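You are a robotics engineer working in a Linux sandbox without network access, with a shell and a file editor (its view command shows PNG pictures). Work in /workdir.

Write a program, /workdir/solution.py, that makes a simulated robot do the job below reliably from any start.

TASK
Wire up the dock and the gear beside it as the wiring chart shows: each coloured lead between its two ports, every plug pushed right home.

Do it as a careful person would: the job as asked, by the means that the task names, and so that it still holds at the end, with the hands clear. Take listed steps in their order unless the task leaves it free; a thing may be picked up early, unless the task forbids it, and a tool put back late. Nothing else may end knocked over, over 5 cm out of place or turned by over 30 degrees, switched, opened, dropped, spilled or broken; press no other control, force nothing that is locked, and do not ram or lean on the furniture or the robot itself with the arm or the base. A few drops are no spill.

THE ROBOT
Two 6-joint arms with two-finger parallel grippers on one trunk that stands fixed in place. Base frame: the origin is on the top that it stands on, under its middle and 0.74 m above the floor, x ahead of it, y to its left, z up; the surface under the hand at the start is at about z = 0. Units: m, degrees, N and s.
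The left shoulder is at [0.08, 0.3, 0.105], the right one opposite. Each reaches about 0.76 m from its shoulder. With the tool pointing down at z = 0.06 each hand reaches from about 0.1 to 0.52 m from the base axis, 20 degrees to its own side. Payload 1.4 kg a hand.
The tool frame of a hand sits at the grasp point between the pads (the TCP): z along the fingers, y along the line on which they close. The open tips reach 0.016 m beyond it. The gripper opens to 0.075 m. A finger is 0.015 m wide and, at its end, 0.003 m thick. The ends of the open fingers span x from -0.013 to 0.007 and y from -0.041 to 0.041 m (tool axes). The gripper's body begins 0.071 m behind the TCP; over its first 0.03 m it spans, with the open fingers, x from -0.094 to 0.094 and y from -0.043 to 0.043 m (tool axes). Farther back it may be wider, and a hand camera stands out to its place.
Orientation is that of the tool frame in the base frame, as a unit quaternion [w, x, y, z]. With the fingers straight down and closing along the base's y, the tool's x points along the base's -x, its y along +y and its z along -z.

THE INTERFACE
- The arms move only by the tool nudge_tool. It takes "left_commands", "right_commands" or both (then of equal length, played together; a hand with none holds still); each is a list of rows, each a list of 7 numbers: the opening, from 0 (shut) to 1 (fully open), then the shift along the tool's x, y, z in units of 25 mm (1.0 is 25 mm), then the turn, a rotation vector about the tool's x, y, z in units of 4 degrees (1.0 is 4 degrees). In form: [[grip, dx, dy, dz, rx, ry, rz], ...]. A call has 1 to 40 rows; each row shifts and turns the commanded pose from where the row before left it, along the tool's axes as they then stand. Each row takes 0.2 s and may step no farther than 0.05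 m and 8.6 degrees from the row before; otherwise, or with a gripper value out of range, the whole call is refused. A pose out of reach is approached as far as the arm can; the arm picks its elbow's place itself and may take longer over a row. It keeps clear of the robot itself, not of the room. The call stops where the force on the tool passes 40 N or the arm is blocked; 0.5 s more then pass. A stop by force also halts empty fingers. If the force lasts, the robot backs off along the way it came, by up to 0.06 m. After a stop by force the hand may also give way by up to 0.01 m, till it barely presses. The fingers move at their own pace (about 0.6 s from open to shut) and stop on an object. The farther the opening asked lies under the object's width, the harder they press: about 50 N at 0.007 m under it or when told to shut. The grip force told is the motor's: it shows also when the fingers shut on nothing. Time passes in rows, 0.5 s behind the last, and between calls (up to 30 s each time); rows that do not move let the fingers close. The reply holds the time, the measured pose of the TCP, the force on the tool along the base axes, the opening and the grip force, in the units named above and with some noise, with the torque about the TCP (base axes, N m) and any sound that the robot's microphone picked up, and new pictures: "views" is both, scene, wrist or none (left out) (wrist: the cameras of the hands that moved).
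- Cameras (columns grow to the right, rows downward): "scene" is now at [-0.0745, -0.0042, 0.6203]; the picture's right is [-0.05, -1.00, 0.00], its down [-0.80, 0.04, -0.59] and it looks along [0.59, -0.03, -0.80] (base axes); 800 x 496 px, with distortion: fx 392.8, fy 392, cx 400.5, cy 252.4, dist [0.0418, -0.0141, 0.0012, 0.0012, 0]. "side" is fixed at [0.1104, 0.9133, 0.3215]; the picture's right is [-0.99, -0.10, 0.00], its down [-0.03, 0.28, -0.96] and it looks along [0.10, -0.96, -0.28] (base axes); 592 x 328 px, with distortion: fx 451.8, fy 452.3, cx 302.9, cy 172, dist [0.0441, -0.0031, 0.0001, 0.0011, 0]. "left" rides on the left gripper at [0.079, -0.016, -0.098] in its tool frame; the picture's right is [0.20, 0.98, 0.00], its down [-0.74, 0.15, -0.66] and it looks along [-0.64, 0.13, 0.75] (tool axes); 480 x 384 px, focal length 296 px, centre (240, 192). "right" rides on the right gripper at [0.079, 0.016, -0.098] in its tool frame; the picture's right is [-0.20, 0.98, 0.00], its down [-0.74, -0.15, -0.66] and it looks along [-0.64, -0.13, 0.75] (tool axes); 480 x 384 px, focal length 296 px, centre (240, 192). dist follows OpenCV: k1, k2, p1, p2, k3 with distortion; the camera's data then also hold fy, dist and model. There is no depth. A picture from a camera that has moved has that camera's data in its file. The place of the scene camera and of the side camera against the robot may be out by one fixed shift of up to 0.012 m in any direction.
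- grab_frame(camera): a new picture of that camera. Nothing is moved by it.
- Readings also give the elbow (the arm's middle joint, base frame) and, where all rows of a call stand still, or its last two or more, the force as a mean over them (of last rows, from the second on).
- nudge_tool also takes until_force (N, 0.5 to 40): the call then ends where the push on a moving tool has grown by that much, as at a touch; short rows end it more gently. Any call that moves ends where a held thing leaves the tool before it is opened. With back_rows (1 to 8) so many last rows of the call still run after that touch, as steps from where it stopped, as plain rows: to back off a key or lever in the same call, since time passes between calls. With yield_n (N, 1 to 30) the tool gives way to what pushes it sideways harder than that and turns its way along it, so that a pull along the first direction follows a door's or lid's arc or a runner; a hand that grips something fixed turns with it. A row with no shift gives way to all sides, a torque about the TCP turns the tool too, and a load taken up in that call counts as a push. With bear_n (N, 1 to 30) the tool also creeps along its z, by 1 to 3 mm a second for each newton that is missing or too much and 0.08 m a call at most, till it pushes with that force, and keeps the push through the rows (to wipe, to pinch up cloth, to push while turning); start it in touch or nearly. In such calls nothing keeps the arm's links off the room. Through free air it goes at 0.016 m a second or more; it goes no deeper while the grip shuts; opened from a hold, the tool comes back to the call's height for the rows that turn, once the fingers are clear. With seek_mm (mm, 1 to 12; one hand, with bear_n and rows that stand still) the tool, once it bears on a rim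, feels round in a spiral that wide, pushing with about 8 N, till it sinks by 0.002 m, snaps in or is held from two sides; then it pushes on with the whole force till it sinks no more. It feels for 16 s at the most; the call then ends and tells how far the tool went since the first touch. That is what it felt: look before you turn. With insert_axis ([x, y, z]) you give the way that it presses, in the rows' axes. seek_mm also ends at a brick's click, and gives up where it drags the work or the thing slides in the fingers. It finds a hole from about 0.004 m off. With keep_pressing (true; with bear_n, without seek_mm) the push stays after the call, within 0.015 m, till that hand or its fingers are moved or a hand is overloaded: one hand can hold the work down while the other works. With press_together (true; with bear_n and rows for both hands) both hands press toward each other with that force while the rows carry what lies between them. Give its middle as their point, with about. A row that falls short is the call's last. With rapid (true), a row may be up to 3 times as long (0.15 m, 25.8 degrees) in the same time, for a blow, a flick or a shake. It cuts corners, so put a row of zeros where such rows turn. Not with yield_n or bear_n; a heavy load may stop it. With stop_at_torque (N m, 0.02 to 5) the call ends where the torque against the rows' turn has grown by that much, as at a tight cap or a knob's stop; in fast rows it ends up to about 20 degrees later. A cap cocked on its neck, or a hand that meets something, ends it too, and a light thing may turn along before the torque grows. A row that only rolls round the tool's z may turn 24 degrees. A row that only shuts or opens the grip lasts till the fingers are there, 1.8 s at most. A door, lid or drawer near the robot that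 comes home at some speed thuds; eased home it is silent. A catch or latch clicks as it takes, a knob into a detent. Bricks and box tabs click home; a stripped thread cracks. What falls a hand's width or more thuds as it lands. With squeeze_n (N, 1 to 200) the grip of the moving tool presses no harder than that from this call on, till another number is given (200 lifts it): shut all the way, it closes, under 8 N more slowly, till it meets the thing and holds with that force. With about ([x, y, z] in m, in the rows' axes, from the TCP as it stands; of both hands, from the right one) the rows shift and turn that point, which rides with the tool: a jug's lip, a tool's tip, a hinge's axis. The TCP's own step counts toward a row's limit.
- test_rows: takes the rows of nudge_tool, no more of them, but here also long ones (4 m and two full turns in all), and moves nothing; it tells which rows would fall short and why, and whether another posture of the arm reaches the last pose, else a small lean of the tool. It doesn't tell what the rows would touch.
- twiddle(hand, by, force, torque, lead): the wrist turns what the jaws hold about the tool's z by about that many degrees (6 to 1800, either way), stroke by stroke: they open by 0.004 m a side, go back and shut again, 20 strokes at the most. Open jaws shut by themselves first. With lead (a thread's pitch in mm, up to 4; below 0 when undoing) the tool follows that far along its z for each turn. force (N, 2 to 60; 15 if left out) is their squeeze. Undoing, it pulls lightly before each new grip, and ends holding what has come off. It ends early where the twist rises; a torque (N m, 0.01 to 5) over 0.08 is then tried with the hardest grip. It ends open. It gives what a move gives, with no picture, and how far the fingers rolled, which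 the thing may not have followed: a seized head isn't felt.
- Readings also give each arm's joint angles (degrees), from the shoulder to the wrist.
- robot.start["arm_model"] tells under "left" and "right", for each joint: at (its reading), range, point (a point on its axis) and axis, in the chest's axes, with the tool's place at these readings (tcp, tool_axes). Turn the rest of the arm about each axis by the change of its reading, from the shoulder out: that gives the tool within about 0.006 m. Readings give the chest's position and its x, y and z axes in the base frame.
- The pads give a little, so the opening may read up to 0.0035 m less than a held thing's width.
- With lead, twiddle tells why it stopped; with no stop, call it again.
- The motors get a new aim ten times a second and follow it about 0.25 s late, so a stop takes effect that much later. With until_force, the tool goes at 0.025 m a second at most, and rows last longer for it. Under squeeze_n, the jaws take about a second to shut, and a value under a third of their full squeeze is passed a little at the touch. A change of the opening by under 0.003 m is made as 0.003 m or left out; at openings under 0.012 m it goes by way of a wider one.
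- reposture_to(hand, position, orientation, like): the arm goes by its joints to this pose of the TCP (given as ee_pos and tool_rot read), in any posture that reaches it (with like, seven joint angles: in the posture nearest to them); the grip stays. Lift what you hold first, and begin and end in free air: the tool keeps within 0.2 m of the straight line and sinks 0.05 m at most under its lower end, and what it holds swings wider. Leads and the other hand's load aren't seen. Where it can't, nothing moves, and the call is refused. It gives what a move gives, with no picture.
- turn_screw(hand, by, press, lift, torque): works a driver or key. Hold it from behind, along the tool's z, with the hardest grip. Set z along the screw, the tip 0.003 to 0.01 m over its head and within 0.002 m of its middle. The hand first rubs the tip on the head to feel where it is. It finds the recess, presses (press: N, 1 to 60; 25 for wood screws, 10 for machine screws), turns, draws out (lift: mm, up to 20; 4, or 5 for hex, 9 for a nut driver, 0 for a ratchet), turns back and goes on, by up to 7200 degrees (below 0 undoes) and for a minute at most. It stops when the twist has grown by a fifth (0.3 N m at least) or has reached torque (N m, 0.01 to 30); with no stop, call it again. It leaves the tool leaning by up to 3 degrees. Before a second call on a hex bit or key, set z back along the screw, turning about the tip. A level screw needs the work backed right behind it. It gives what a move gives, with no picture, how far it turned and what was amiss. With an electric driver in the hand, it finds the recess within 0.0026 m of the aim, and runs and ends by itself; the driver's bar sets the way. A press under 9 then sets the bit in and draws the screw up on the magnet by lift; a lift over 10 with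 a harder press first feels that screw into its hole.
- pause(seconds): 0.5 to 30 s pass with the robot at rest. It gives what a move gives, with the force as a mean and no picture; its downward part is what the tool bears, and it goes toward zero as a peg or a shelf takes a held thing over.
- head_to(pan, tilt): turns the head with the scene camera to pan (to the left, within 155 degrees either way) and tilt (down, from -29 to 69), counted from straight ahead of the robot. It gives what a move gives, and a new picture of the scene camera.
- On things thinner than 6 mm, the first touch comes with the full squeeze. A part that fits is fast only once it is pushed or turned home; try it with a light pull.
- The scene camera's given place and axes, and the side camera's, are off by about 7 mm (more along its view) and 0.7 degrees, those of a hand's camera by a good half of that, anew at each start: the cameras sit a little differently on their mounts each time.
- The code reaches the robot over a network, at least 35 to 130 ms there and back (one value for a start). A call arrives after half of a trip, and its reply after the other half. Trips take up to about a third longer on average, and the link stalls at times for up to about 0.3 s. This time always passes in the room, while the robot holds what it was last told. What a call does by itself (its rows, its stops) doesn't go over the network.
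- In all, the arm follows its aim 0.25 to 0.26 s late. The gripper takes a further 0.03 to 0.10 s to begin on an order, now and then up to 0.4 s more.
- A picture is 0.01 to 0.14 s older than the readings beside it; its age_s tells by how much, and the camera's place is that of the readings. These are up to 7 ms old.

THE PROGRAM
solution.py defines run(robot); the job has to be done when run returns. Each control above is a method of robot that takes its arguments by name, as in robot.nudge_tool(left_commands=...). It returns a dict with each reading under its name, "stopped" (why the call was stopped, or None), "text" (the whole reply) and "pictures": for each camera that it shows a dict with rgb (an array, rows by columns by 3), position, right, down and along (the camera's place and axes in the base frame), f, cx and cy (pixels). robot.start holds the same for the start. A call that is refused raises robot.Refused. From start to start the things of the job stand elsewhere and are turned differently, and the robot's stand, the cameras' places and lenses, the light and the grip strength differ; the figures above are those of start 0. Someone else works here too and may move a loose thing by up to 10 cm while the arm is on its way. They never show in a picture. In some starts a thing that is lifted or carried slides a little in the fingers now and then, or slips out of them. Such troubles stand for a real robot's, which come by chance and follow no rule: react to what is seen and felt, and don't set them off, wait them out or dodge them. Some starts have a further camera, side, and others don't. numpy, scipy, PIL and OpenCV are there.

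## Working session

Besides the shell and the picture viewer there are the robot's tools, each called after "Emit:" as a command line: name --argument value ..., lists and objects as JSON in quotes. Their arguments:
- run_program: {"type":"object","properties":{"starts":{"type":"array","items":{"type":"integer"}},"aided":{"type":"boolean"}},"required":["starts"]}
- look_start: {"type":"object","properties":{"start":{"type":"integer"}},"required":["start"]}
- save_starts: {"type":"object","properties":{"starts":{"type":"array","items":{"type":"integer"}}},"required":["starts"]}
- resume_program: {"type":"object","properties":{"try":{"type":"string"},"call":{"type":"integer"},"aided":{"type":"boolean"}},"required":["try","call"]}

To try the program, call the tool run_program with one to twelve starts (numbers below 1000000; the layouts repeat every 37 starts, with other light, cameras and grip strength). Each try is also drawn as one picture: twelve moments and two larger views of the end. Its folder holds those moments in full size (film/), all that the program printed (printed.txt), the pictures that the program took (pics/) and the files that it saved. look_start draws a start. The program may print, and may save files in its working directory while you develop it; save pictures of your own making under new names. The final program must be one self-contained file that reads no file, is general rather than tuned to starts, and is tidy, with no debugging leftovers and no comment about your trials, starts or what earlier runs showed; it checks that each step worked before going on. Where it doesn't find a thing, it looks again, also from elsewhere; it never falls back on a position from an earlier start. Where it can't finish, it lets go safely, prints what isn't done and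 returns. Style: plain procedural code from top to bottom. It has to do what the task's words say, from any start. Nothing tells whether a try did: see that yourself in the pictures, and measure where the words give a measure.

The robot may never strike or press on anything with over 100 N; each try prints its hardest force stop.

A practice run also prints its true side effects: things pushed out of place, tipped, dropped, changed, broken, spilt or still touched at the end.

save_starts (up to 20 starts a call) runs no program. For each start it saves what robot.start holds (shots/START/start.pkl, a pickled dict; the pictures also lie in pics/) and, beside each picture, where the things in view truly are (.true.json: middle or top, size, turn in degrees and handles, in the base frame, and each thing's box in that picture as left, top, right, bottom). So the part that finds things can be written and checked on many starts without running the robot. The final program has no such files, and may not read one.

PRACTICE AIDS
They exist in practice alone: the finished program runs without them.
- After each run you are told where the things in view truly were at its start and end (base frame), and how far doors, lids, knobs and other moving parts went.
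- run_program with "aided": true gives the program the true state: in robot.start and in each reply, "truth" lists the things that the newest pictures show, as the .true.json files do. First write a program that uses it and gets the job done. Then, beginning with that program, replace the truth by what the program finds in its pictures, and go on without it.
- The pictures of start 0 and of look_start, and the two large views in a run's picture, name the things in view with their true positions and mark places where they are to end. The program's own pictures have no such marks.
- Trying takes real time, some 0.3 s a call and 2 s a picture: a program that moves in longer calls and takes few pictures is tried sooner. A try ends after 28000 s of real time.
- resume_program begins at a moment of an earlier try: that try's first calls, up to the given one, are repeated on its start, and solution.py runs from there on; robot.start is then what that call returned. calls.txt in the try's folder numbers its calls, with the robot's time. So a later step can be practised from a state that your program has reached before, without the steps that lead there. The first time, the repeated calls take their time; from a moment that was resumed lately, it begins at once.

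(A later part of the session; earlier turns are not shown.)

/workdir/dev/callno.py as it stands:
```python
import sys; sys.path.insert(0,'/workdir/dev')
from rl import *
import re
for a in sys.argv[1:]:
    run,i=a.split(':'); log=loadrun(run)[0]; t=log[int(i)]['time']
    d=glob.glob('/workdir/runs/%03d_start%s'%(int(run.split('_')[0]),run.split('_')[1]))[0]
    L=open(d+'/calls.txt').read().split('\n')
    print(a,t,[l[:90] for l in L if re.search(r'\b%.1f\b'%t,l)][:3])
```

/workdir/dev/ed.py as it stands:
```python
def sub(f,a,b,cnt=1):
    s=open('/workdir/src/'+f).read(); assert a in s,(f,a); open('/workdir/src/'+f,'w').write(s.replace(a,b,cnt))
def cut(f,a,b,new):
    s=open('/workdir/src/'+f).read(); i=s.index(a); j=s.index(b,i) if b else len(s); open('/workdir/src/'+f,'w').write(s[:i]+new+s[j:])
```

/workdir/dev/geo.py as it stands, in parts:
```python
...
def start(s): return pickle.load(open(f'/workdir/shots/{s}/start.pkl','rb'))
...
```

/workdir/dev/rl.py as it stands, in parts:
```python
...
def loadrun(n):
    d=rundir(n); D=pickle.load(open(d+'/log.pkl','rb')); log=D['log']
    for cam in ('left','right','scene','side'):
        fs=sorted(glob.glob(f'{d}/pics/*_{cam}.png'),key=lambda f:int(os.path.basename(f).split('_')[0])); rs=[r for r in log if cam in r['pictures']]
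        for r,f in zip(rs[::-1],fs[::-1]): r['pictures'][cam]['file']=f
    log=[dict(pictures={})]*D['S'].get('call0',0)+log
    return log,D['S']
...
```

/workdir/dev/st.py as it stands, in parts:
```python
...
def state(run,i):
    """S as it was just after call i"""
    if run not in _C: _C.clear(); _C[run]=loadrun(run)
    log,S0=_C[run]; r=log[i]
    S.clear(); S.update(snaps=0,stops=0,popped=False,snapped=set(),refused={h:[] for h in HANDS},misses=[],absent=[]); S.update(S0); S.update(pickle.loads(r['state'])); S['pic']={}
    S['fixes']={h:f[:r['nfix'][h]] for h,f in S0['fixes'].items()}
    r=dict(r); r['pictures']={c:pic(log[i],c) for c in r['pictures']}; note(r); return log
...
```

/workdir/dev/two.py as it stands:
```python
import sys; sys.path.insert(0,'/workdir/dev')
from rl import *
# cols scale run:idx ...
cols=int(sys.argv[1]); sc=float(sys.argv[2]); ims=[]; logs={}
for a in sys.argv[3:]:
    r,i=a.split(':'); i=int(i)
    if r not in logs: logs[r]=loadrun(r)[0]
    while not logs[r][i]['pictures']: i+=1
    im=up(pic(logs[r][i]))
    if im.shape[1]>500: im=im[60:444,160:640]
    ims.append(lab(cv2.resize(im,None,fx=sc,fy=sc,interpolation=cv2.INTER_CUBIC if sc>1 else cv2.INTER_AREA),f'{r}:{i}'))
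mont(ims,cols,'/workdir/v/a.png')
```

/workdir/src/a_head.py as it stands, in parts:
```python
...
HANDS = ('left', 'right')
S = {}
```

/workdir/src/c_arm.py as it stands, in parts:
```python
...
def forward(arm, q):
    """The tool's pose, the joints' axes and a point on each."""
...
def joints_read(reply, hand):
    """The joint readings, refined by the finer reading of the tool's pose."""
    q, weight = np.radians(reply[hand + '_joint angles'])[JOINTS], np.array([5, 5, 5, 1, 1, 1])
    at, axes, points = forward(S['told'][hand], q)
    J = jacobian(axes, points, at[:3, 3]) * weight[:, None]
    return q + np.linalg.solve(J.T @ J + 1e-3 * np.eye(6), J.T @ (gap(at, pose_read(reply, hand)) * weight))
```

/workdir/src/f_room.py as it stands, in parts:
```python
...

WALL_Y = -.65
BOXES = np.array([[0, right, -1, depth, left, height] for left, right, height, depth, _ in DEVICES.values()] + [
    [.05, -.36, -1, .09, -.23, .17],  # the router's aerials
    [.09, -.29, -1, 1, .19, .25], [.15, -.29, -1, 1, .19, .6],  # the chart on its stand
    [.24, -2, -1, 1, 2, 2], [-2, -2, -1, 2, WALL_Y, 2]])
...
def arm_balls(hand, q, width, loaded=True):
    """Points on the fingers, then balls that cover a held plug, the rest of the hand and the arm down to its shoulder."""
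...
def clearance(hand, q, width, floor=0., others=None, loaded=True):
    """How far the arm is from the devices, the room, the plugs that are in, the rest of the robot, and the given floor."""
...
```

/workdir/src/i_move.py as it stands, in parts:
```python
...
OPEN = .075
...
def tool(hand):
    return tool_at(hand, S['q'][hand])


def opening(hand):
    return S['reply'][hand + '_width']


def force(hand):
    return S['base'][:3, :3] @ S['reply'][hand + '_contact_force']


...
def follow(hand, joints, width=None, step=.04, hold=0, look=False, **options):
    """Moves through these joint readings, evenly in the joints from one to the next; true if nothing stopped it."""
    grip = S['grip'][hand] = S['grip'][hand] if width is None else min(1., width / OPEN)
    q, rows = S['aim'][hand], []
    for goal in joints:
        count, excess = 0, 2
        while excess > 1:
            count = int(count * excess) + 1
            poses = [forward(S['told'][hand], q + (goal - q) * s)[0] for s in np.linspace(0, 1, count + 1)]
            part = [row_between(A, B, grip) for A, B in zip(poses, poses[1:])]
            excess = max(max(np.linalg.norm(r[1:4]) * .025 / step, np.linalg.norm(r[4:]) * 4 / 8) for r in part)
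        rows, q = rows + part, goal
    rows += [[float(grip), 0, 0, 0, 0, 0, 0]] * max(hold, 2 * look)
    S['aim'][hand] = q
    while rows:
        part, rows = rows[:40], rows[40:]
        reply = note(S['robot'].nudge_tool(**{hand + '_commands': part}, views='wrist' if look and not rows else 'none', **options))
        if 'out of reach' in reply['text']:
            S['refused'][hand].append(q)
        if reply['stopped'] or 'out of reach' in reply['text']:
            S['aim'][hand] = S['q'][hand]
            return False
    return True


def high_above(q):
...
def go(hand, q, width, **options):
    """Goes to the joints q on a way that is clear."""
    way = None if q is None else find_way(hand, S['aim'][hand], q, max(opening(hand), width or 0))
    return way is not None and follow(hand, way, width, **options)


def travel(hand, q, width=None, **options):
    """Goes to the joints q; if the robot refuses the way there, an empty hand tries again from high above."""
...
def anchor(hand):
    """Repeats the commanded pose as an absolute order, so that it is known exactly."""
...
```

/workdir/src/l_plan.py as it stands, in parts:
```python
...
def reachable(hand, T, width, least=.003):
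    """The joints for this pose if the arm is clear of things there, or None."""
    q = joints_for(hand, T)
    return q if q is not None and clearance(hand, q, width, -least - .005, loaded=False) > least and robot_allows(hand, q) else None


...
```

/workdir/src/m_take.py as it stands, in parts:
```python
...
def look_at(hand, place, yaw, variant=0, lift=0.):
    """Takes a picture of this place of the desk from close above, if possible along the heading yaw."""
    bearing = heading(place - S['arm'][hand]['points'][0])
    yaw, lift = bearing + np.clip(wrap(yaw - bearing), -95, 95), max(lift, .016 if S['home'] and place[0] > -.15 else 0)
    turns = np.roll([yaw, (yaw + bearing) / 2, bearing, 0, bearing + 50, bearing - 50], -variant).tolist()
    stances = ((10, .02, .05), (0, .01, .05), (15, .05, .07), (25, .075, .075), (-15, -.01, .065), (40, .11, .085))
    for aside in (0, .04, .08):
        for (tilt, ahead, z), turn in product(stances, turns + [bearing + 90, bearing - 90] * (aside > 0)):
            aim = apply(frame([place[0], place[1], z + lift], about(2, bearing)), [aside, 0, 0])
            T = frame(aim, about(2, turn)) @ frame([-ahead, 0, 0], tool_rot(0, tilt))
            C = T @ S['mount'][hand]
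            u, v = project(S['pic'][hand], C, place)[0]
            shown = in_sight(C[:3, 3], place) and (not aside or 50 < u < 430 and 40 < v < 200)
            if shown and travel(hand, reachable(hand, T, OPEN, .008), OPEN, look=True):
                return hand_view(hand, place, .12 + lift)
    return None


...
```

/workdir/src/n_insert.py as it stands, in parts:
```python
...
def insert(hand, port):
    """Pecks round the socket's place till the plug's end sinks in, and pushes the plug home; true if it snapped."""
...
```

```bash
cd /workdir && sed -i 's/^WALL_Y = -.65$/WALL_Y = -.635/' src/f_room.py && grep -n WALL_Y src/*.py | cut -c1-170; W=200 ./lg 60_182 269 345; rm -f v/a.png; python3 dev/two.py 3 0.9 60_182:270 60_182:278 60_182:291 60_182:298 60_182:305 60_182:312
```

```text
src/f_room.py:5:WALL_Y = -.635
src/f_room.py:9:    [.24, -2, -1, 1, 2, 2], [-2, -2, -1, 2, WALL_Y, 2]])
src/j_find.py:39:    pixels[((points - C[:3, 3]) @ C[:3, 2] < .03) | (points[..., 1] < WALL_Y)] = -9
src/k_ready.py:124:    return make_view(pic, C, solid_mask(pic, C, HANDS), (S['base'][0, 3] + .04, WALL_Y), (.1, .65), .002)
269 choose_plug -> red [-111.2 -22.6 6] yaw 107.4 sure 0.84 [4]
270 look_closely right -> red [-104.9 -24.2 6] yaw 112.4 sure 0.99 clutter 39
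275 take right 0.0290 -> 0.0000 off [-12.7 -7.2 7.9] F [-5 -1 12]
275 carry right 0.0290 -> False
275 take_in_two_grips right 0.0290 -> None [-81.5 -2 6] yaw 90.0 off [-30.5 -16 12.2]
276 >> right hand out of reach, approached as far as the arm can: row 1 (row 1: the arm can't take that pose from this posture; short by 0.0 m and 3.0 degrees)
278 look_closely right -> red [-103.1 -23.2 6] yaw 110.3 sure 1.07 clutter 0
281 take right 0.0150 -> 0.0000 off [4.8 4.2 3.2] F [-2 0 12]
286 take right 0.0150 -> 0.0000 off [5 2 5.7] F [-3 0 15]
290 drag_cord right 0 True -> [-103.1 -23.2 6] yaw 110.3
291 look_closely right -> red [-109.2 -26.7 6] yaw 112.7 sure 0.95 clutter 6
295 take right 0.0290 -> 0.0000 off [18.1 9.6 1] F [1 0 2]
298 look_closely right -> red [-119.3 -31.1 6] yaw 118.0 sure 0.98 clutter 15
302 take right 0.0290 -> 0.0000 off [16.7 9.3 -0.2] F [-2 -2 2]
305 look_closely right -> red [-144.1 -41.5 6] yaw 127.7 sure 0.97 clutter 25
309 take right 0.0290 -> 0.0000 off [18.2 10.3 0.6] F [-0 -0 3]
312 look_closely right -> red [-156.8 -46.6 6] yaw 129.4 sure 1.06 clutter 37
316 take right 0.0290 -> 0.0000 off [19.2 8.8 -0.9] F [-1 0 3]
316 carry right 0.0290 -> False
316 take_in_two_grips right 0.0290 -> None [-147.5 -4 6] yaw 90.0 off [19.2 -18.2 3.4]
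319 look_closely right -> red [-166.3 -53.5 6] yaw 136.4 sure 1.06 clutter 49
322 take right 0.0150 -> 0.0000 off [11.6 5.9 0.7] F [2 4 10]
327 take right 0.0150 -> 0.0000 off [13 5.9 3.2] F [-4 -2 12]
331 drag_cord right 0 True -> [-166.3 -53.5 6] yaw 136.4
336 choose_plug -> red [-168.6 -50.3 6] yaw 119.6 sure 0.87 [4]
339 look_closely right -> red [-166 -52.5 6] yaw 126.0 sure 1.08 clutter 56
344 take right 0.0290 -> 0.0000 off [-11.1 -11.1 7.4] F [-2 -1 14]
344 carry right 0.0290 -> False
344 take_in_two_grips right 0.0290 -> None [-133.5 -38 6] yaw 90.0 off [-34.9 -10.4 11.7]
345 >> right hand out of reach, approached as far as the arm can: row 1 (row 1: the arm can't take that pose from this posture; short by 0.0 m and 3.0 degrees)
```

View /workdir/v/a.png

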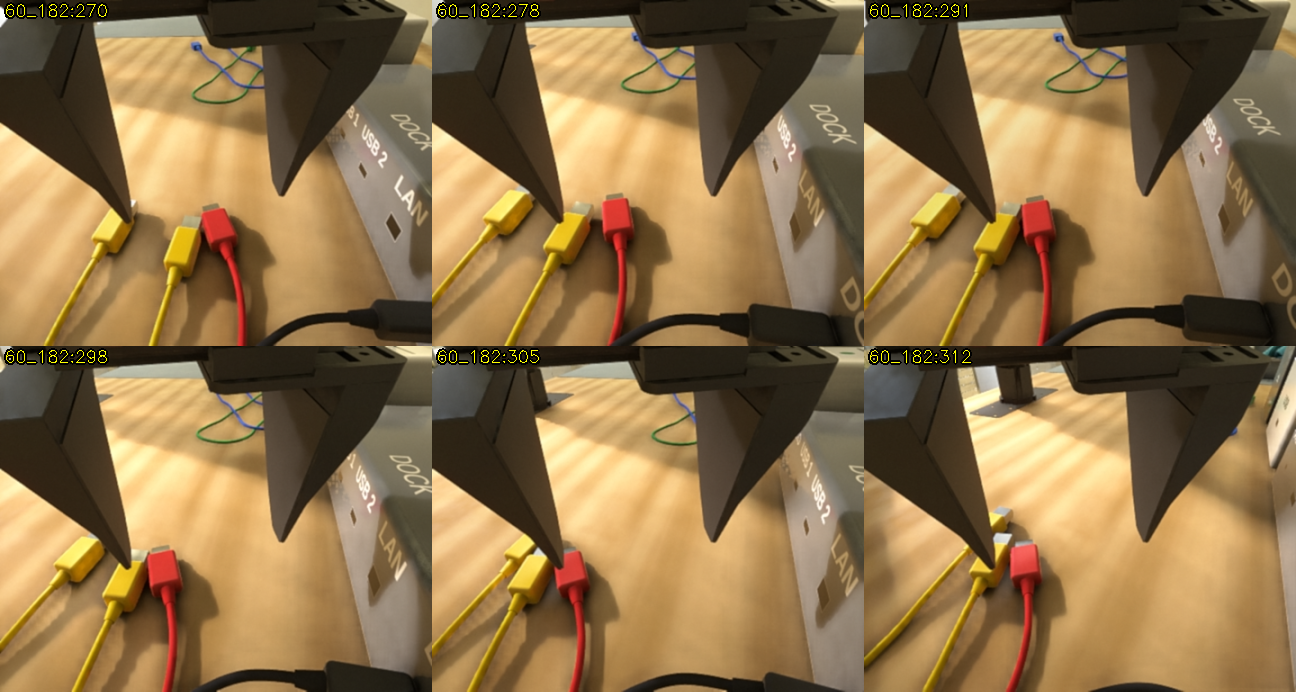

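```bash
cd /workdir && W=200 ./lg 60_182 225 270; cat > /tmp/a.py <<'E'
import sys; sys.path.insert(0,'/workdir/dev')
from st import *
for i in list(range(236,300)):
    state('60_182',i)
    hand='right'; q=S['q'][hand]
    t=S['reply']['text']
    print(i,np.degrees(q).round(1),np.degrees(S['aim'][hand]-q).round(1), S['reply']['stopped'] or '', [l[:100] for l in t.split('\n') if 'reach' in l or 'heard' in l])
E
python3 /tmp/a.py | cut -c1-220
```

```text
227 look_at_port 9 -> 0.0002
230 choose_plug -> red [-57.4 75.4 6] yaw 130.5 sure 0.86 [7]
231 look_closely right -> red [-47.3 74.4 6] yaw 129.3 sure 1.04 clutter 0
235 take right 0.0299 -> 0.0178 off [-0.2 -0.4 1.4] F [-3 -3 2]
238 carry right 0.0299 -> True
242 take_in_two_grips right 0.0299 -> 0.0168 [-81.5 94 6] yaw 90.0 off [0.8 1.4 1.1]
245 rear_rise right red -> 0.0031 tilt 45.5 tcp in plug [-25.6 0 12.4]
251 feel [-9.2 -2 4.3] [1.5 0.2 14.2] [2.5 -0.1 14.9] [3 -0.7 15.2] [0.3 -0.8 15.2] True
255 peck 0.0 0.3 [-7.2 -2.1 -1.3] [-0.7 -0.1 0.3] [0.4 0.2 -0.7] [2.6 -0.7 1] [-9 -1 -4]
263 push True [3.6 -1.4 1.5] [5.4 -1.3 1.9] [8 -1.7 2.5] [12.1 -1.8 3.5] [13.6 -2.6 3.6] [12.2 -2 1.8] [9.7 -1.7 0.5] [8.8 -0.3 -0.2]
263 plug_in right red 7 -> True
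266 look_at_port 7 -> 0.0001
269 choose_plug -> red [-111.2 -22.6 6] yaw 107.4 sure 0.84 [4]
270 look_closely right -> red [-104.9 -24.2 6] yaw 112.4 sure 0.99 clutter 39
236 [ 48.8  53.2  47.1  68.9  88.5 -79. ] [-0.  -0.2 -0.5  1.1 -0.2 -0.1]  []
237 [ 55.4  62.8  27.2  80.2  97.2 -36.4] [ 0.   0.3 -0.1  0.6  1.   2.2]  []
238 [ 55.2  62.5  32.9  75.7  98.1 -34.8] [-0.2 -0.4  1.7 -1.4 -0.   0.3]  []
239 [ 55.1  62.2  34.   75.1  98.1 -34.8] [-0.1 -0.1  0.6 -0.8  0.   0.3]  []
240 [ 41.8  35.6  89.   25.   59.7 -36.5] [-0.1  0.1  0.2 -1.1 -0.4  0.1]  []
241 [ 41.6  35.5  90.   22.7  59.4 -36.4] [-0.   0.4 -0.3 -0.2 -0.4 -0. ]  []
242 [ 41.7  35.6  89.8  22.7  59.2 -36.4] [-0.1  0.2 -0.1 -0.2 -0.3  0. ]  []
243 [ 41.6  33.1  85.2  29.5  59.2 -36.5] [ 0.1 -0.  -0.9  2.   0.2 -0. ]  []
244 [ 24.3   8.8 109.1  44.4  99.7  23.8] [-0.   0.3 -0.1 -0.3  0.6  0.6]  []
245 [ 24.3   8.8 109.1  44.4  99.7  23.8] [ 0.   0.3 -0.  -0.3  0.6  0.6]  []
246 [ 26.9   2.  129.3  11.8 109.2  22.3] [ 0.2 -0.3  0.2 -2.7  1.1 -0.5]  []
247 [ 26.    4.5 127.7   8.5 110.   21.4] [-0.   0.1 -0.1 -0.6 -0.3 -0.5]  []
248 [ 26.    4.5 127.3   5.9 110.9  21.5] [-0.2 -0.1  0.  -1.6  0.6 -0.1]  []
249 [ 25.9   4.6 127.2   5.9 110.9  21.4] [-0.  -0.1 -0.1 -4.   1.5  0.1]  []
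250 [ 25.7   4.5 127.2   5.8 110.6  21.5] [-0.  -0.  -0.4 -6.4  2.5 -0.1]  []
251 [ 25.3   4.7 125.4   9.4 109.3  20.9] [ 0.2 -0.3  0.1  0.5  0.1 -0.4]  []
252 [ 25.7   5.9 127.6   7.2 109.9  20.9] [-0.1  0.2 -0.  -1.  -0.3 -0.3]  []
253 [ 25.5   6.5 127.4   5.4 109.6  20.9] [-0.   0.1 -0.1 -0.6 -0.3 -0.6]  []
254 [ 25.2   7.1 126.4   6.5 109.   20.2] [ 0.   0.2 -0.1 -1.3  0.  -0.4]  []
255 [ 25.1   7.1 126.2   6.4 109.2  20.4] [-0.1 -0.1 -0.3 -6.6  2.3 -0.3]  []
256 [ 25.    7.1 126.2   6.  109.3  20.4] [-0.1 -0.2 -0.4 -8.4  3.  -0.1]  []
257 [ 24.9   7.3 126.1   5.7 109.3  20.5] [ -0.2  -0.2  -0.7 -10.6   3.8  -0.3]  []
258 [ 24.7   7.7 125.6   5.7 109.3  20.4] [ -0.3  -0.3  -0.7 -13.1   4.5  -0.4]  []
259 [ 24.6   8.2 125.5   4.6 109.7  20.4] [ -0.5  -0.3  -1.3 -14.5   4.9  -0.5]  ['heard: snap']
260 [ 24.4   8.6 124.3   6.  109.5  20.1] [ -0.7  -0.   -1.2 -19.2   5.9  -0.5]  []
261 [ 24.4   8.9 124.    6.8 109.2  19.9] [ -0.6   0.1  -0.7 -13.4   3.8  -0.3]  []
262 [ 24.5   8.6 124.4   6.9 109.1  19.7] [-0.1 -0.2  0.2 -4.2  1.   0.1]  []
263 [ 24.7   8.6 124.7   6.6 108.9  19.7] [-0.1 -0.2  0.2 -1.4  0.3  0.2]  []
264 [ 24.7   8.5 124.7   5.7 109.1  19.7] [-0.1 -0.1  0.2 -0.5  0.2  0.2]  []
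265 [ 26.8   0.4 126.5  11.5 110.   20.9] [ 0.1 -0.2  0.1  1.1  0.5  0.5]  []
266 [18.7 36.1 68.5 77.4 92.2 20.6] [-0.1  0.6 -0.7  0.7 -0.5 -0.5]  []
267 [-14.9 -31.5  79.5  79.6  90.5   0.9] [-0.1 -0.5  0.5  0.4 -0.5 -0.9]  []
268 [-14.9 -31.7  79.6  79.7  90.4   0.6] [-0.1 -0.3  0.4  0.3 -0.4 -0.6]  []
269 [-14.9 -31.8  79.6  79.7  90.4   0.7] [-0.1 -0.2  0.4  0.3 -0.4 -0.7]  []
270 [ 41.2  31.9  75.5  71.3  82.4 -63.8] [ 0.   0.2  0.3 -0.7 -0.1 -0.5]  []
271 [ 44.7  37.   71.   72.   86.2 -65.6] [ 0.   0.3  0.   0.2  0.6 -0.5]  []
272 [ 44.7  37.7  75.2  68.   86.3 -65.6] [ 0.1  0.3  0.1 -0.9  0.4 -0.4]  []
273 [ 44.9  37.8  75.5  67.7  86.9 -65.6] [-0.   0.8  0.9 -2.6  0.3 -0.8]  []
274 [ 45.   37.4  76.   67.2  87.1 -65.6] [-0.1  0.8 -0.1 -0.8 -0.  -0.5]  []
275 [ 45.1  37.5  75.9  69.9  86.5 -65.3] [-0.3  0.7  0.1 -3.5  0.6 -0.8]  []
276 [ 45.1  37.3  75.7  70.4  86.4 -65.3] [-0.3  0.9  0.3 -4.   0.6 -0.7]  ["right hand out of reach, approached as far as the arm can: row 1 (row 1: the arm can't take that pos"]
277 [ 44.6  40.3  65.7  75.8  86.4 -65.4] [ 0.4 -3.4  3.9  1.2  0.  -0. ]  []
278 [ 40.   37.7  69.1  73.   82.5 -70. ] [ 0.4 -3.9  4.  -0.5 -0.5 -0.2]  []
279 [ 39.3  38.7  71.6  69.9  86.7 -62.7] [ 0.2 -3.7  4.6 -0.9  0.3  1.1]  []
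280 [ 39.2  39.5  74.9  66.4  86.7 -62.3] [ 0.4 -3.6  5.3 -2.3  0.3  0.7]  []
281 [ 39.2  39.5  75.1  67.5  86.1 -61.6] [ 0.3 -3.5  5.1 -3.5  0.9  0. ]  []
282 [ 39.3  39.5  75.   66.1  87.1 -61.8] [ 0.3 -3.5  5.2 -2.1 -0.1  0.2]  []
283 [ 38.9  42.5  64.7  71.7  87.1 -61.8] [ 0.3 -4.   5.   0.6 -0.  -0.1]  []
284 [ 39.2  39.3  72.2  69.3  87.1 -61.9] [ 0.3 -4.2  4.6 -1.  -0.2  0.2]  []
285 [ 39.2  39.2  75.6  65.7  87.4 -61.8] [ 0.3 -3.   5.  -2.2 -0.4  0.2]  []
286 [ 39.3  39.3  75.6  67.3  86.9 -61.6] [ 0.2 -3.2  5.1 -3.8  0.1 -0.1]  []
287 [ 39.5  38.9  75.5  67.4  87.  -61.4] [ 0.1 -2.8  5.1 -4.  -0.  -0.3]  []
288 [ 39.1  41.9  65.5  72.7  87.  -61.5] [ 0.3 -3.8  4.5  1.1 -0.   0. ]  []
289 [ 39.   42.3  64.8  74.6  86.9 -61.6] [ 0.3 -4.1  5.2 -0.8  0.   0.1]  []
290 [ 38.6  46.9  51.6  81.4  87.1 -61.5] [ 0.4 -4.4  6.   0.2 -0.1 -0.2]  []
291 [ 39.8  38.1  68.5  73.   82.2 -68.1] [ 0.6 -4.2  4.3 -0.8 -0.2 -0. ]  []
292 [ 33.4  33.7  81.1  62.5  62.9 -75.5] [ 0.2 -4.1  4.1 -0.7 -0.9 -0.5]  []
293 [ 33.1  33.5  84.1  59.3  61.4 -75.6] [ 0.5 -2.7  4.8 -2.4  0.7 -0.4]  []
294 [ 32.9  34.9  82.   61.2  60.8 -75.6] [ 0.5 -2.7  4.5 -3.1  0.9 -0.2]  []
295 [ 33.1  35.9  82.   58.9  61.4 -75.4] [ 0.3 -3.7  4.4 -0.8  0.4 -0.3]  []
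296 [ 33.1  35.8  82.4  58.4  61.3 -75.4] [ 0.3 -3.6  4.1 -0.4  0.4 -0.3]  []
297 [ 32.9  38.2  73.5  63.5  61.3 -75.4] [ 0.1 -3.6  4.1  1.1 -0.  -0. ]  []
298 [ 40.1  36.7  71.   71.7  81.7 -71.2] [ 0.4 -4.1  4.   0.2  0.2  0.8]  []
299 [ 33.5  33.4  81.3  65.4  62.5 -81.2] [ 0.2 -4.   3.9 -0.6 -0.8 -0.7]  []
```

```bash
cd /workdir && cat > dev/drift.py <<'E'
import sys,glob; sys.path.insert(0,'/workdir/dev')
from st import *
for n in sys.argv[1:]:
  for d in sorted(glob.glob(f'/workdir/runs/0{n}_start*')):
    run=f'{n}_'+d.split('start')[1]
    log,S0=loadrun(run); out=[]; last={h:None for h in HANDS}; flag={h:False for h in HANDS}
    for i,r in enumerate(log):
        if 'state' not in r or i<60: continue
        st=pickle.loads(r['state'])
        S.clear(); S.update(S0); S.update(st)
        for h in HANDS:
            if r['stopped'] or 'out of reach' in r['text']: last[h]=(i,'reach' if 'out of reach' in r['text'] else r['stopped'][:60])
            if h in r['pictures']:
                e=np.linalg.norm((forward(S['told'][h],joints_read(r,h))[0]-forward(S['told'][h],S['aim'][h])[0])[:3,3])*1000
                if e>9 and not flag[h]: out.append(f'{i}{h[0]} {e:.0f}mm after {last[h]}')
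                flag[h]=e>9
    if out: print(run,out)
E
python3 dev/drift.py 52 53 60 2>&1 | cut -c1-600; python3 - <<'E'
import sys; sys.path.insert(0,'/workdir/dev')
from st import *
log,S0=loadrun('60_182')
print(log[276].keys()); print(log[276]['text'][:1500])
E
grep -n "" runs/060_start182/calls.txt | sed -n '322,330p' | cut -c1-300; python3 dev/callno.py 60_182:276
```

```text
52_81 ["455r 10mm after (439, 'reach')"]
52_82 ["102r 78mm after (102, 'stopped in row 5 (right hand): the force on the tool passed ')"]
52_95 ['349r 14mm after None']
53_118 ["2286r 9mm after (2276, 'stopped in row 1 (right hand): the force on the tool passed ')", "2296r 9mm after (2276, 'stopped in row 1 (right hand): the force on the tool passed ')", "2323r 9mm after (2276, 'stopped in row 1 (right hand): the force on the tool passed ')"]
53_129 ["94r 29mm after (87, 'stopped in row 4 (right hand): the force on the tool passed ')"]
53_137 ['542l 9mm after None']
60_175 ["96r 78mm after (96, 'stopped in row 5 (right hand): the force on the tool passed ')"]
60_182 ["278r 17mm after (276, 'reach')", "347r 18mm after (345, 'reach')"]
dict_keys(['stopped', 'text', 'time', 'left_ee_pos', 'left_tool_rot', 'left_contact_force', 'left_mean force', 'left_moment', 'left_width', 'left_gripper_force', 'left_joint angles', 'left_elbow', 'right_ee_pos', 'right_tool_rot', 'right_contact_force', 'right_mean force', 'right_moment', 'right_width', 'right_gripper_force', 'right_joint angles', 'right_elbow', 'right hand out of reach, approached as far as the arm can', "right joints allow a turn about the tool's z of", 'chest position', 'chest axes', 'head pan, tilt', 'pictures', 'state', 'nfix', 'aim'])
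time: 410.8
left_ee_pos: [0.2386, 0.3481, 0.3548]
left_tool_rot: [0.435, -0.116, 0.891, 0.058]
left_contact_force: [0.9, -0.2, 0.8]
left_mean force: [0.04, 0.06, 0.11]
left_moment: [-0.03, 0.01, 0.01]
left_width: 0.0749
left_gripper_force: 0.1
left_joint angles: [-15.1, -32.0, 0.0, 80.1, 79.8, 90.0, -0.2]
left_elbow: [-0.0561, 0.269, 0.3291]
right_ee_pos: [0.3603, -0.0399, 0.0334]
right_tool_rot: [0.024, 0.82, -0.57, -0.036]
right_contact_force: [-4.4, -3.9, -0.8]
right_mean force: [-2.72, -2.26, -0.32]
right_moment: [0.0, -0.03, -0.02]
right_width: 0.029
right_gripper_force: 0.1
right_joint angles: [45.2, 37.3, 0.0, 75.7, 70.4, 86.4, -65.3]
right_elbow: [0.1869, -0.172, 0.3149]
right hand out of reach, approached as far as the arm can: row 1 (row 1: the arm can't take that pose from this posture; short by 0.0 m and 3.0 degrees)
right joints allow a turn about the tool's z of: [190.0, -50.0]
chest position: [-0.0001, 0.0001, 0.1049]
chest axes: [[1.0, 0.0, 0.0], [0.0, 1.0, 0.0], [0.0, 0.0, 1.0]]
head pan, tilt: [-3.7, 60.1]
322:322 474.5 s nudge_tool
323:323 475.9 s nudge_tool
324:324 476.7 s nudge_tool
325:325 477.6 s nudge_tool
326:326 479.2 s nudge_tool
327:327 481.0 s nudge_tool
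328:328 482.3 s nudge_tool
329:329 483.1 s nudge_tool
330:330 484.4 s nudge_tool
60_182:276 410.8 ['276 410.8 s nudge_tool']
```

```bash
cd /workdir && cat > dev/q18.py <<'E'
import sys; sys.path.insert(0,'/workdir/dev')
from st import *
run,hand=sys.argv[1:3]
for i in range(int(sys.argv[3]),int(sys.argv[4])+1):
    log=state(run,i); q=S['q'][hand]; t=S['reply']['text']
    print(i,np.degrees(q).round(1),np.degrees(S['aim'][hand]-q).round(1),(tool(hand)[:3,3]*1000).round(0),force(hand).round(0),round(opening(hand)*1000), (S['reply']['stopped'] or '')[:230], [l[:100] for l in t.split('\n') if 'reach' in l or 'heard' in l])
E
python3 dev/q18.py 53_129 right 84 95; python3 dev/q18.py 60_175 right 90 98;  python3 dev/q18.py 52_82 right 96 104
```

```text
84 [ 30.   15.2 123.2   1.8  91.  -53.3] [ 0.1  0.4 -0.1 -0.1 -0.9 -0.4] [-20. -29.  20.] [1. 1. 2.] 11  []
85 [ 31.8  11.  123.2   5.   91.5 -52.6] [-0.1 -0.3  0.   1.3  0.6  0.6] [-31. -22.  42.] [-0. -1. -3.] 11  []
86 [ 31.6  12.  123.2   5.5  91.5 -52.6] [-0.2  0.3  0.3 -1.  -0.5 -0.2] [-33. -24.  33.] [-1. -1.  2.] 11  []
87 [ 30.9  14.4 123.2   3.8  91.3 -52.6] [-0.8  1.5  0.2 -2.9 -1.2 -1.1] [-28. -27.  20.] [-1. -0.  3.] 11 stopped in row 4 (right hand): the force on the tool passed its limit at 40 N (the readings are from after the stop); the commanded pose is now the measured one []
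88 [ 30.9  14.4 123.2   3.8  91.3 -52.6] [0. 0. 0. 0. 0. 0.] [-28. -27.  20.] [-1.  0.  2.] 11  []
89 [ 30.9  14.4 123.2   3.9  91.3 -52.6] [-0.  0.  0. -0. -0. -0.] [-28. -27.  20.] [ 0. -0.  0.] 0  []
90 [ 30.9  14.4 123.2   3.9  91.4 -52.6] [-0.   0.   0.  -0.1 -0.  -0. ] [-28. -27.  20.] [-1.  1.  0.] 11  []
91 [ 32.6  10.1 123.2   7.   91.7 -52. ] [-0.  -0.1 -0.2  1.6  0.7  0.7] [-39. -20.  43.] [ 1. -0. -1.] 11  []
92 [ 32.5   9.8 123.2   8.2  91.9 -51.7] [ 0.   0.1 -0.2  0.3  0.4  0.3] [-42. -23.  42.] [ 5.  3. -1.] 20  []
93 [ 34.1   6.  122.8  11.6  92.4 -51. ] [ 0.  -0.3 -0.2  1.5  0.6  0.7] [-52. -17.  63.] [ 0. -1. -3.] 20  []
94 [35.6 48.6 47.9 71.7 99.8 33.4] [ 0.1  2.   0.4  2.1 -5.6  3.5] [-16.  65.  69.] [-1. -3. 23.] 75  []
95 [ 40.4  37.7  72.7  58.   86.8 -73.4] [ 0.1 -0.4  0.2 -0.4 -0.3 -1. ] [-34.  69.  46.] [ 7.  5. -0.] 26  []
90 [-30.7  15.2 125.4  11.4  61.2  74.4] [ 0.5  0.7 -0.1 -2.5  1.5  0.1] [ -28. -397.   17.] [-14.  -1.  12.] 11  []
91 [-30.3  15.6 125.6   9.2  62.2  74.3] [ 0.1  0.3 -0.2 -0.3  0.4  0.2] [ -23. -400.   15.] [-0. -1.  2.] 0  []
92 [-30.5  15.7 125.3   8.3  61.8  74.5] [ 0.3  0.2  0.   0.6  0.8 -0. ] [ -19. -403.   18.] [-4.  3.  4.] 11  []
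93 [-30.9  10.5 126.7  11.4  61.7  74.4] [-0.3 -0.2 -0.3  1.5 -0.2 -0.7] [ -29. -399.   38.] [ 4. -2. -0.] 11  []
94 [-30.9  10.3 126.7  12.3  61.8  74.3] [-0.3  0.1 -0.4  0.6 -0.3 -0.6] [ -32. -398.   38.] [ 1. -0. -3.] 20  []
95 [-31.5   5.2 127.4  16.   61.7  74. ] [-0.3 -0.1 -0.2  1.4 -0.2 -0.6] [ -42. -396.   59.] [ 4. -2.  1.] 20  []
96 [-28.2   6.  123.5  21.8  64.6  59.1] [  28.8    7.6  -23.4   31.7   14.4 -109.9] [ -47. -384.   56.] [ 4. -3.  1.] 75 stopped in row 5 (right hand): the force on the tool passed its limit at 40 N (the readings are from after the stop); the commanded pose is now the measured one []
97 [  6.8   8.7 105.8  45.8  90.9   3.7] [ 0.3 -0.6  1.3  0.1  0.1 -1.6] [ -66. -276.   73.] [-5.  0. -2.] 75  []
98 [  9.6  11.9 108.3  44.3  85.2 -94. ] [ 0.2 -0.2  1.  -0.2 -1.  -2.1] [ -27. -280.   51.] [-1. -1.  1.] 21  []
96 [-44.6  34.4  96.9  33.7  51.7  51.4] [ 0.6  0.7 -0.6 -1.2  2.1  0.1] [ -21. -305.   17.] [-6. -7. 13.] 11  []
97 [-44.3  34.6  96.9  33.1  52.2  51.3] [ 0.3  0.5 -0.6 -0.6  1.6  0.1] [ -20. -305.   15.] [-8.  2.  6.] 0  []
98 [-44.3  34.7  96.8  32.1  51.4  51.6] [ 0.3  0.4 -0.5  0.4  2.4 -0.1] [ -16. -306.   17.] [-2. -5.  9.] 9  []
99 [-45.3  30.5  99.1  34.   51.7  50.9] [-0.2  0.2 -1.   1.7 -0.5 -0.8] [ -29. -304.   34.] [ 3. -4. -0.] 11  []
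100 [-45.3  30.5  99.2  34.3  51.7  50.9] [-0.2  0.2 -1.1  1.4 -0.6 -0.8] [ -30. -303.   33.] [ 0. -1. -0.] 20  []
101 [-46.4  27.2 100.2  36.7  51.7  50.1] [-0.1 -0.5 -0.3  1.6 -0.3 -0.7] [ -41. -304.   49.] [ 3. -4. -1.] 20  []
102 [-40.5  23.9  99.8  39.1  60.8  36.4] [ 24.4  -8.4  -1.4  10.2  24.9 -50.9] [ -43. -283.   48.] [-0. -1.  2.] 75 stopped in row 5 (right hand): the force on the tool passed its limit at 40 N (the readings are from after the stop); the commanded pose is now the measured one []
103 [-27.3  13.3 100.5  50.3  67.4 -55.9] [ 0.  -0.3  0.4  0.5  0.9 -1.4] [ -65. -252.   76.] [ 2. -2. -2.] 75  []
104 [-27.3  13.3 100.5  50.4  67.5 -55.8] [-0.  -0.3  0.4  0.4  0.9 -1.5] [ -65. -252.   76.] [ 1. -0. -1.] 75  []
```

```bash
cd /workdir && W=200 ./lg 53_129 74 100; rm -f v/a.png; python3 dev/two.py 3 0.9 53_129:94 60_175:96 52_82:102; cat > /tmp/a.py <<'E'
import sys; sys.path.insert(0,'/workdir/dev')
from st import *
for run,i,w in (('53_129',94,.075),('60_175',95,.02),('60_175',95,.075),('60_175',96,.075),('52_82',101,.02),('52_82',101,.075),('52_82',102,.075)):
    state(run,i); hand='right'
    for q in (S['q'][hand],S['aim'][hand]):
        c,r=arm_balls(hand,q,w)
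        out = np.maximum(BOXES[:, :3] - c[:, None], c[:, None] - BOXES[:, 3:])
        room = (np.linalg.norm(np.maximum(out, 0), axis=2) + np.minimum(out.max(2), 0))-r[:,None]
        k=np.unravel_index(room.argmin(),room.shape)
        print(run,i,w,round(clearance(hand,q,w)*1000,1),k,len(c),c[k[0]].round(3),round(room.min()*1000,1))
print(BOXES)
E
python3 /tmp/a.py
```

```text
75 take right 0.0114 -> 0.0000 off [-7.2 -3 4.1] F [-9 1 14]
79 drag_cord right -> [-21.3 87.1 6] yaw 115.5
80 look_closely right -> red [-21.6 86.9 6] yaw 114.9 sure 0.95 clutter 0
80 pass_on right 1 -> None
83 take right 0.0114 -> 0.0000 off [-6 -2.7 3.1] F [-5 -1 4]
87 >> stopped in row 4 (right hand): the force on the tool passed its limit at 40 N (the readings are from after the stop); the commanded pose is now the measured one
89 take right 0.0114 -> 0.0000 off [-10.1 -0.3 9.9] F [0 -0 0]
93 drag_cord right -> [-21.6 86.9 6] yaw 114.9
94 look_closely right -> red [-31.6 89 6] yaw 116.2 sure 1.07 clutter 0
98 take right 0.0259 -> 0.0000 off [2.8 -1.3 6.5] F [-6 -2 13]
98 carry right 0.0259 -> False
98 take_in_two_grips right 0.0259 -> None [-80.3 104 6] yaw 90.0 off [55.4 -3.8 9.1]
53_129 94 0.075 3.6 (np.int64(6), np.int64(2)) 130 [-0.004  0.103  0.061] 3.6
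53_129 94 0.075 9.9 (np.int64(76), np.int64(2)) 130 [-0.003  0.031  0.071] 9.9
60_175 95 0.02 21.8 (np.int64(1), np.int64(5)) 130 [-0.022 -0.389  0.056] 21.8
60_175 95 0.02 25.6 (np.int64(1), np.int64(5)) 130 [-0.026 -0.388  0.055] 25.6
60_175 95 0.075 2.7 (np.int64(3), np.int64(5)) 130 [-0.    -0.405  0.068] 2.7
60_175 95 0.075 4.2 (np.int64(3), np.int64(5)) 130 [-0.004 -0.404  0.067] 4.2
60_175 96 0.075 5.7 (np.int64(3), np.int64(5)) 130 [-0.004 -0.381  0.065] 5.7
60_175 96 0.075 8.6 (np.int64(102), np.int64(6)) 130 [ 0.041 -0.28   0.136] 8.6
52_82 101 0.02 21.3 (np.int64(3), np.int64(4)) 130 [-0.021 -0.306  0.042] 21.3
52_82 101 0.02 24.1 (np.int64(3), np.int64(4)) 130 [-0.024 -0.303  0.047] 24.1
52_82 101 0.075 -1.1 (np.int64(3), np.int64(4)) 130 [ 0.001 -0.309  0.058] -1.1
52_82 101 0.075 1.9 (np.int64(3), np.int64(4)) 130 [-0.002 -0.306  0.062] 1.9
52_82 102 0.075 0.9 (np.int64(3), np.int64(4)) 130 [-0.001 -0.275  0.056] 0.9
52_82 102 0.075 13.5 (np.int64(31), np.int64(3)) 130 [-0.012 -0.166  0.106] 13.5
[[ 0.      0.2925 -1.      0.08    0.3675  0.13  ]
 [ 0.      0.1575 -1.      0.085   0.2625  0.095 ]
 [ 0.     -0.1275 -1.      0.08    0.1275  0.061 ]
 [ 0.     -0.205  -1.      0.09   -0.159   0.1   ]
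 [ 0.     -0.355  -1.      0.08   -0.235   0.061 ]
 [ 0.     -0.49   -1.      0.08   -0.385   0.065 ]
 [ 0.05   -0.36   -1.      0.09   -0.23    0.17  ]
 [ 0.09   -0.29   -1.      1.      0.19    0.25  ]
 [ 0.15   -0.29   -1.      1.      0.19    0.6   ]
 [ 0.24   -2.     -1.      1.      2.      2.    ]
 [-2.     -2.     -1.      2.     -0.635   2.    ]]
```

View /workdir/v/a.png

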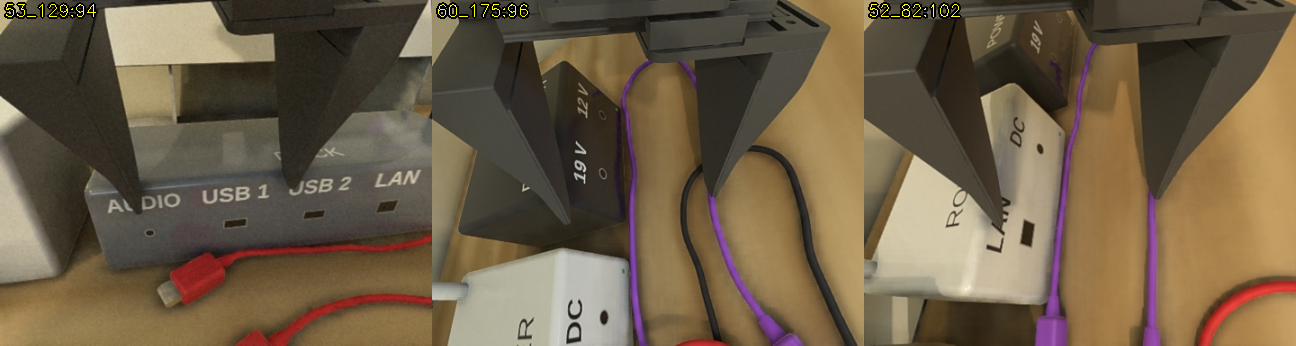

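```bash
cd /workdir && cat > /tmp/e.py <<'E'
exec(open('/workdir/dev/ed.py').read())
sub('i_move.py','''            S['aim'][hand] = S['q'][hand]
            return False
''','''            S['aim'][hand] = S['q'][hand]
            if not reply['stopped']:
                anchor(hand)
            return False
''')
sub('i_move.py','''    """Goes to the joints q on a way that is clear."""
    way =''','''    """Goes to the joints q on a way that is clear; the fingers open only at its end if they have no room for that at its start."""
    if (width or 0) > opening(hand) + .01 and clearance(hand, S['aim'][hand], width) < .012:
        return go(hand, q, None) and follow(hand, [], width, **dict(options, hold=3))
    way =''')
sub('m_take.py','''if shown and travel(hand, reachable(hand, T, OPEN, .008), OPEN, look=True):''','''if shown and travel(hand, reachable(hand, T, OPEN, .013), OPEN, look=True):''')
E
python3 /tmp/e.py; W=200 ./lg 60_175 624 700; rm -f v/a.png; python3 dev/two.py 3 0.9 60_175:624 60_175:632 60_175:640 60_175:648 60_175:656 60_175:664
```

```text
624 look_closely right -> black [-77.9 -330.5 6.5] yaw 70.1 sure 0.55 clutter 58
629 take right 0.0240 -> 0.0000 off [-0.9 1.6 7.1] F [-1 0 13]
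629 carry right 0.0240 -> False
629 take_in_two_grips right 0.0240 -> None [-76.8 -342.7 6.5] yaw 72.0 off [0.4 23.1 12.2]
632 look_closely right -> black [-81.2 -327.1 6.5] yaw 84.6 sure 0.78 clutter 112
637 take right 0.0240 -> 0.0000 off [2.2 -0.8 6.6] F [-1 2 12]
637 carry right 0.0240 -> False
637 take_in_two_grips right 0.0240 -> None [-81.1 -342 6.5] yaw 90.0 off [0.8 26.4 10.2]
640 look_closely right -> black [-85.5 -325.5 6.5] yaw 85.1 sure 0.79 clutter 113
645 take right 0.0240 -> 0.0000 off [-0.5 -0.7 6.6] F [-3 2 13]
645 carry right 0.0240 -> False
645 take_in_two_grips right 0.0240 -> None [-81.1 -342 6.5] yaw 90.0 off [-6.2 28.2 10.2]
648 look_closely right -> black [-85.5 -326.7 6.5] yaw 85.2 sure 0.80 clutter 104
653 take right 0.0240 -> 0.0000 off [0.9 -0.7 3.9] F [-0 1 2]
653 carry right 0.0240 -> False
653 take_in_two_grips right 0.0240 -> None [-81.1 -342 6.5] yaw 90.0 off [-4.7 27 7.5]
656 look_closely right -> black [-114.4 -328 6.5] yaw 97.8 sure 0.57 clutter 38
661 take right 0.0240 -> 0.0000 off [-0.8 -1 2.3] F [1 1 -0]
661 carry right 0.0240 -> False
661 take_in_two_grips right 0.0240 -> None [-115.1 -330 6.5] yaw 90.0 off [1.9 13.4 5.9]
668 choose_plug -> blue [-271.3 234.3 6] yaw 86.0 sure 0.85 [3]
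671 look_closely left -> blue [-264.6 240.7 6] yaw 84.9 sure 1.07 clutter 1
675 take left 0.0290 -> 0.0169 off [-0.4 -0.1 0.1] F [1 0 3]
678 carry left 0.0290 -> True
682 take_in_two_grips left 0.0290 -> 0.0169 [-257.7 238.1 6] yaw 54.0 off [-0.1 0.3 0.7]
685 rear_rise left blue -> 0.0030 tilt 37.9 tcp in plug [-26.8 0 12.7]
691 feel [-6.7 1.6 7.3] [4.6 1.6 15.1] [5.5 2.3 15.8] [6.5 2.9 16.3] [3.8 2.5 17.9] True
695 peck 0.0 0.3 [-5.2 2.6 1.3] [-2.4 -0.6 0.5] [0.1 0.3 0.5] [2.9 1.1 2.7] [-5 -2 0]
```

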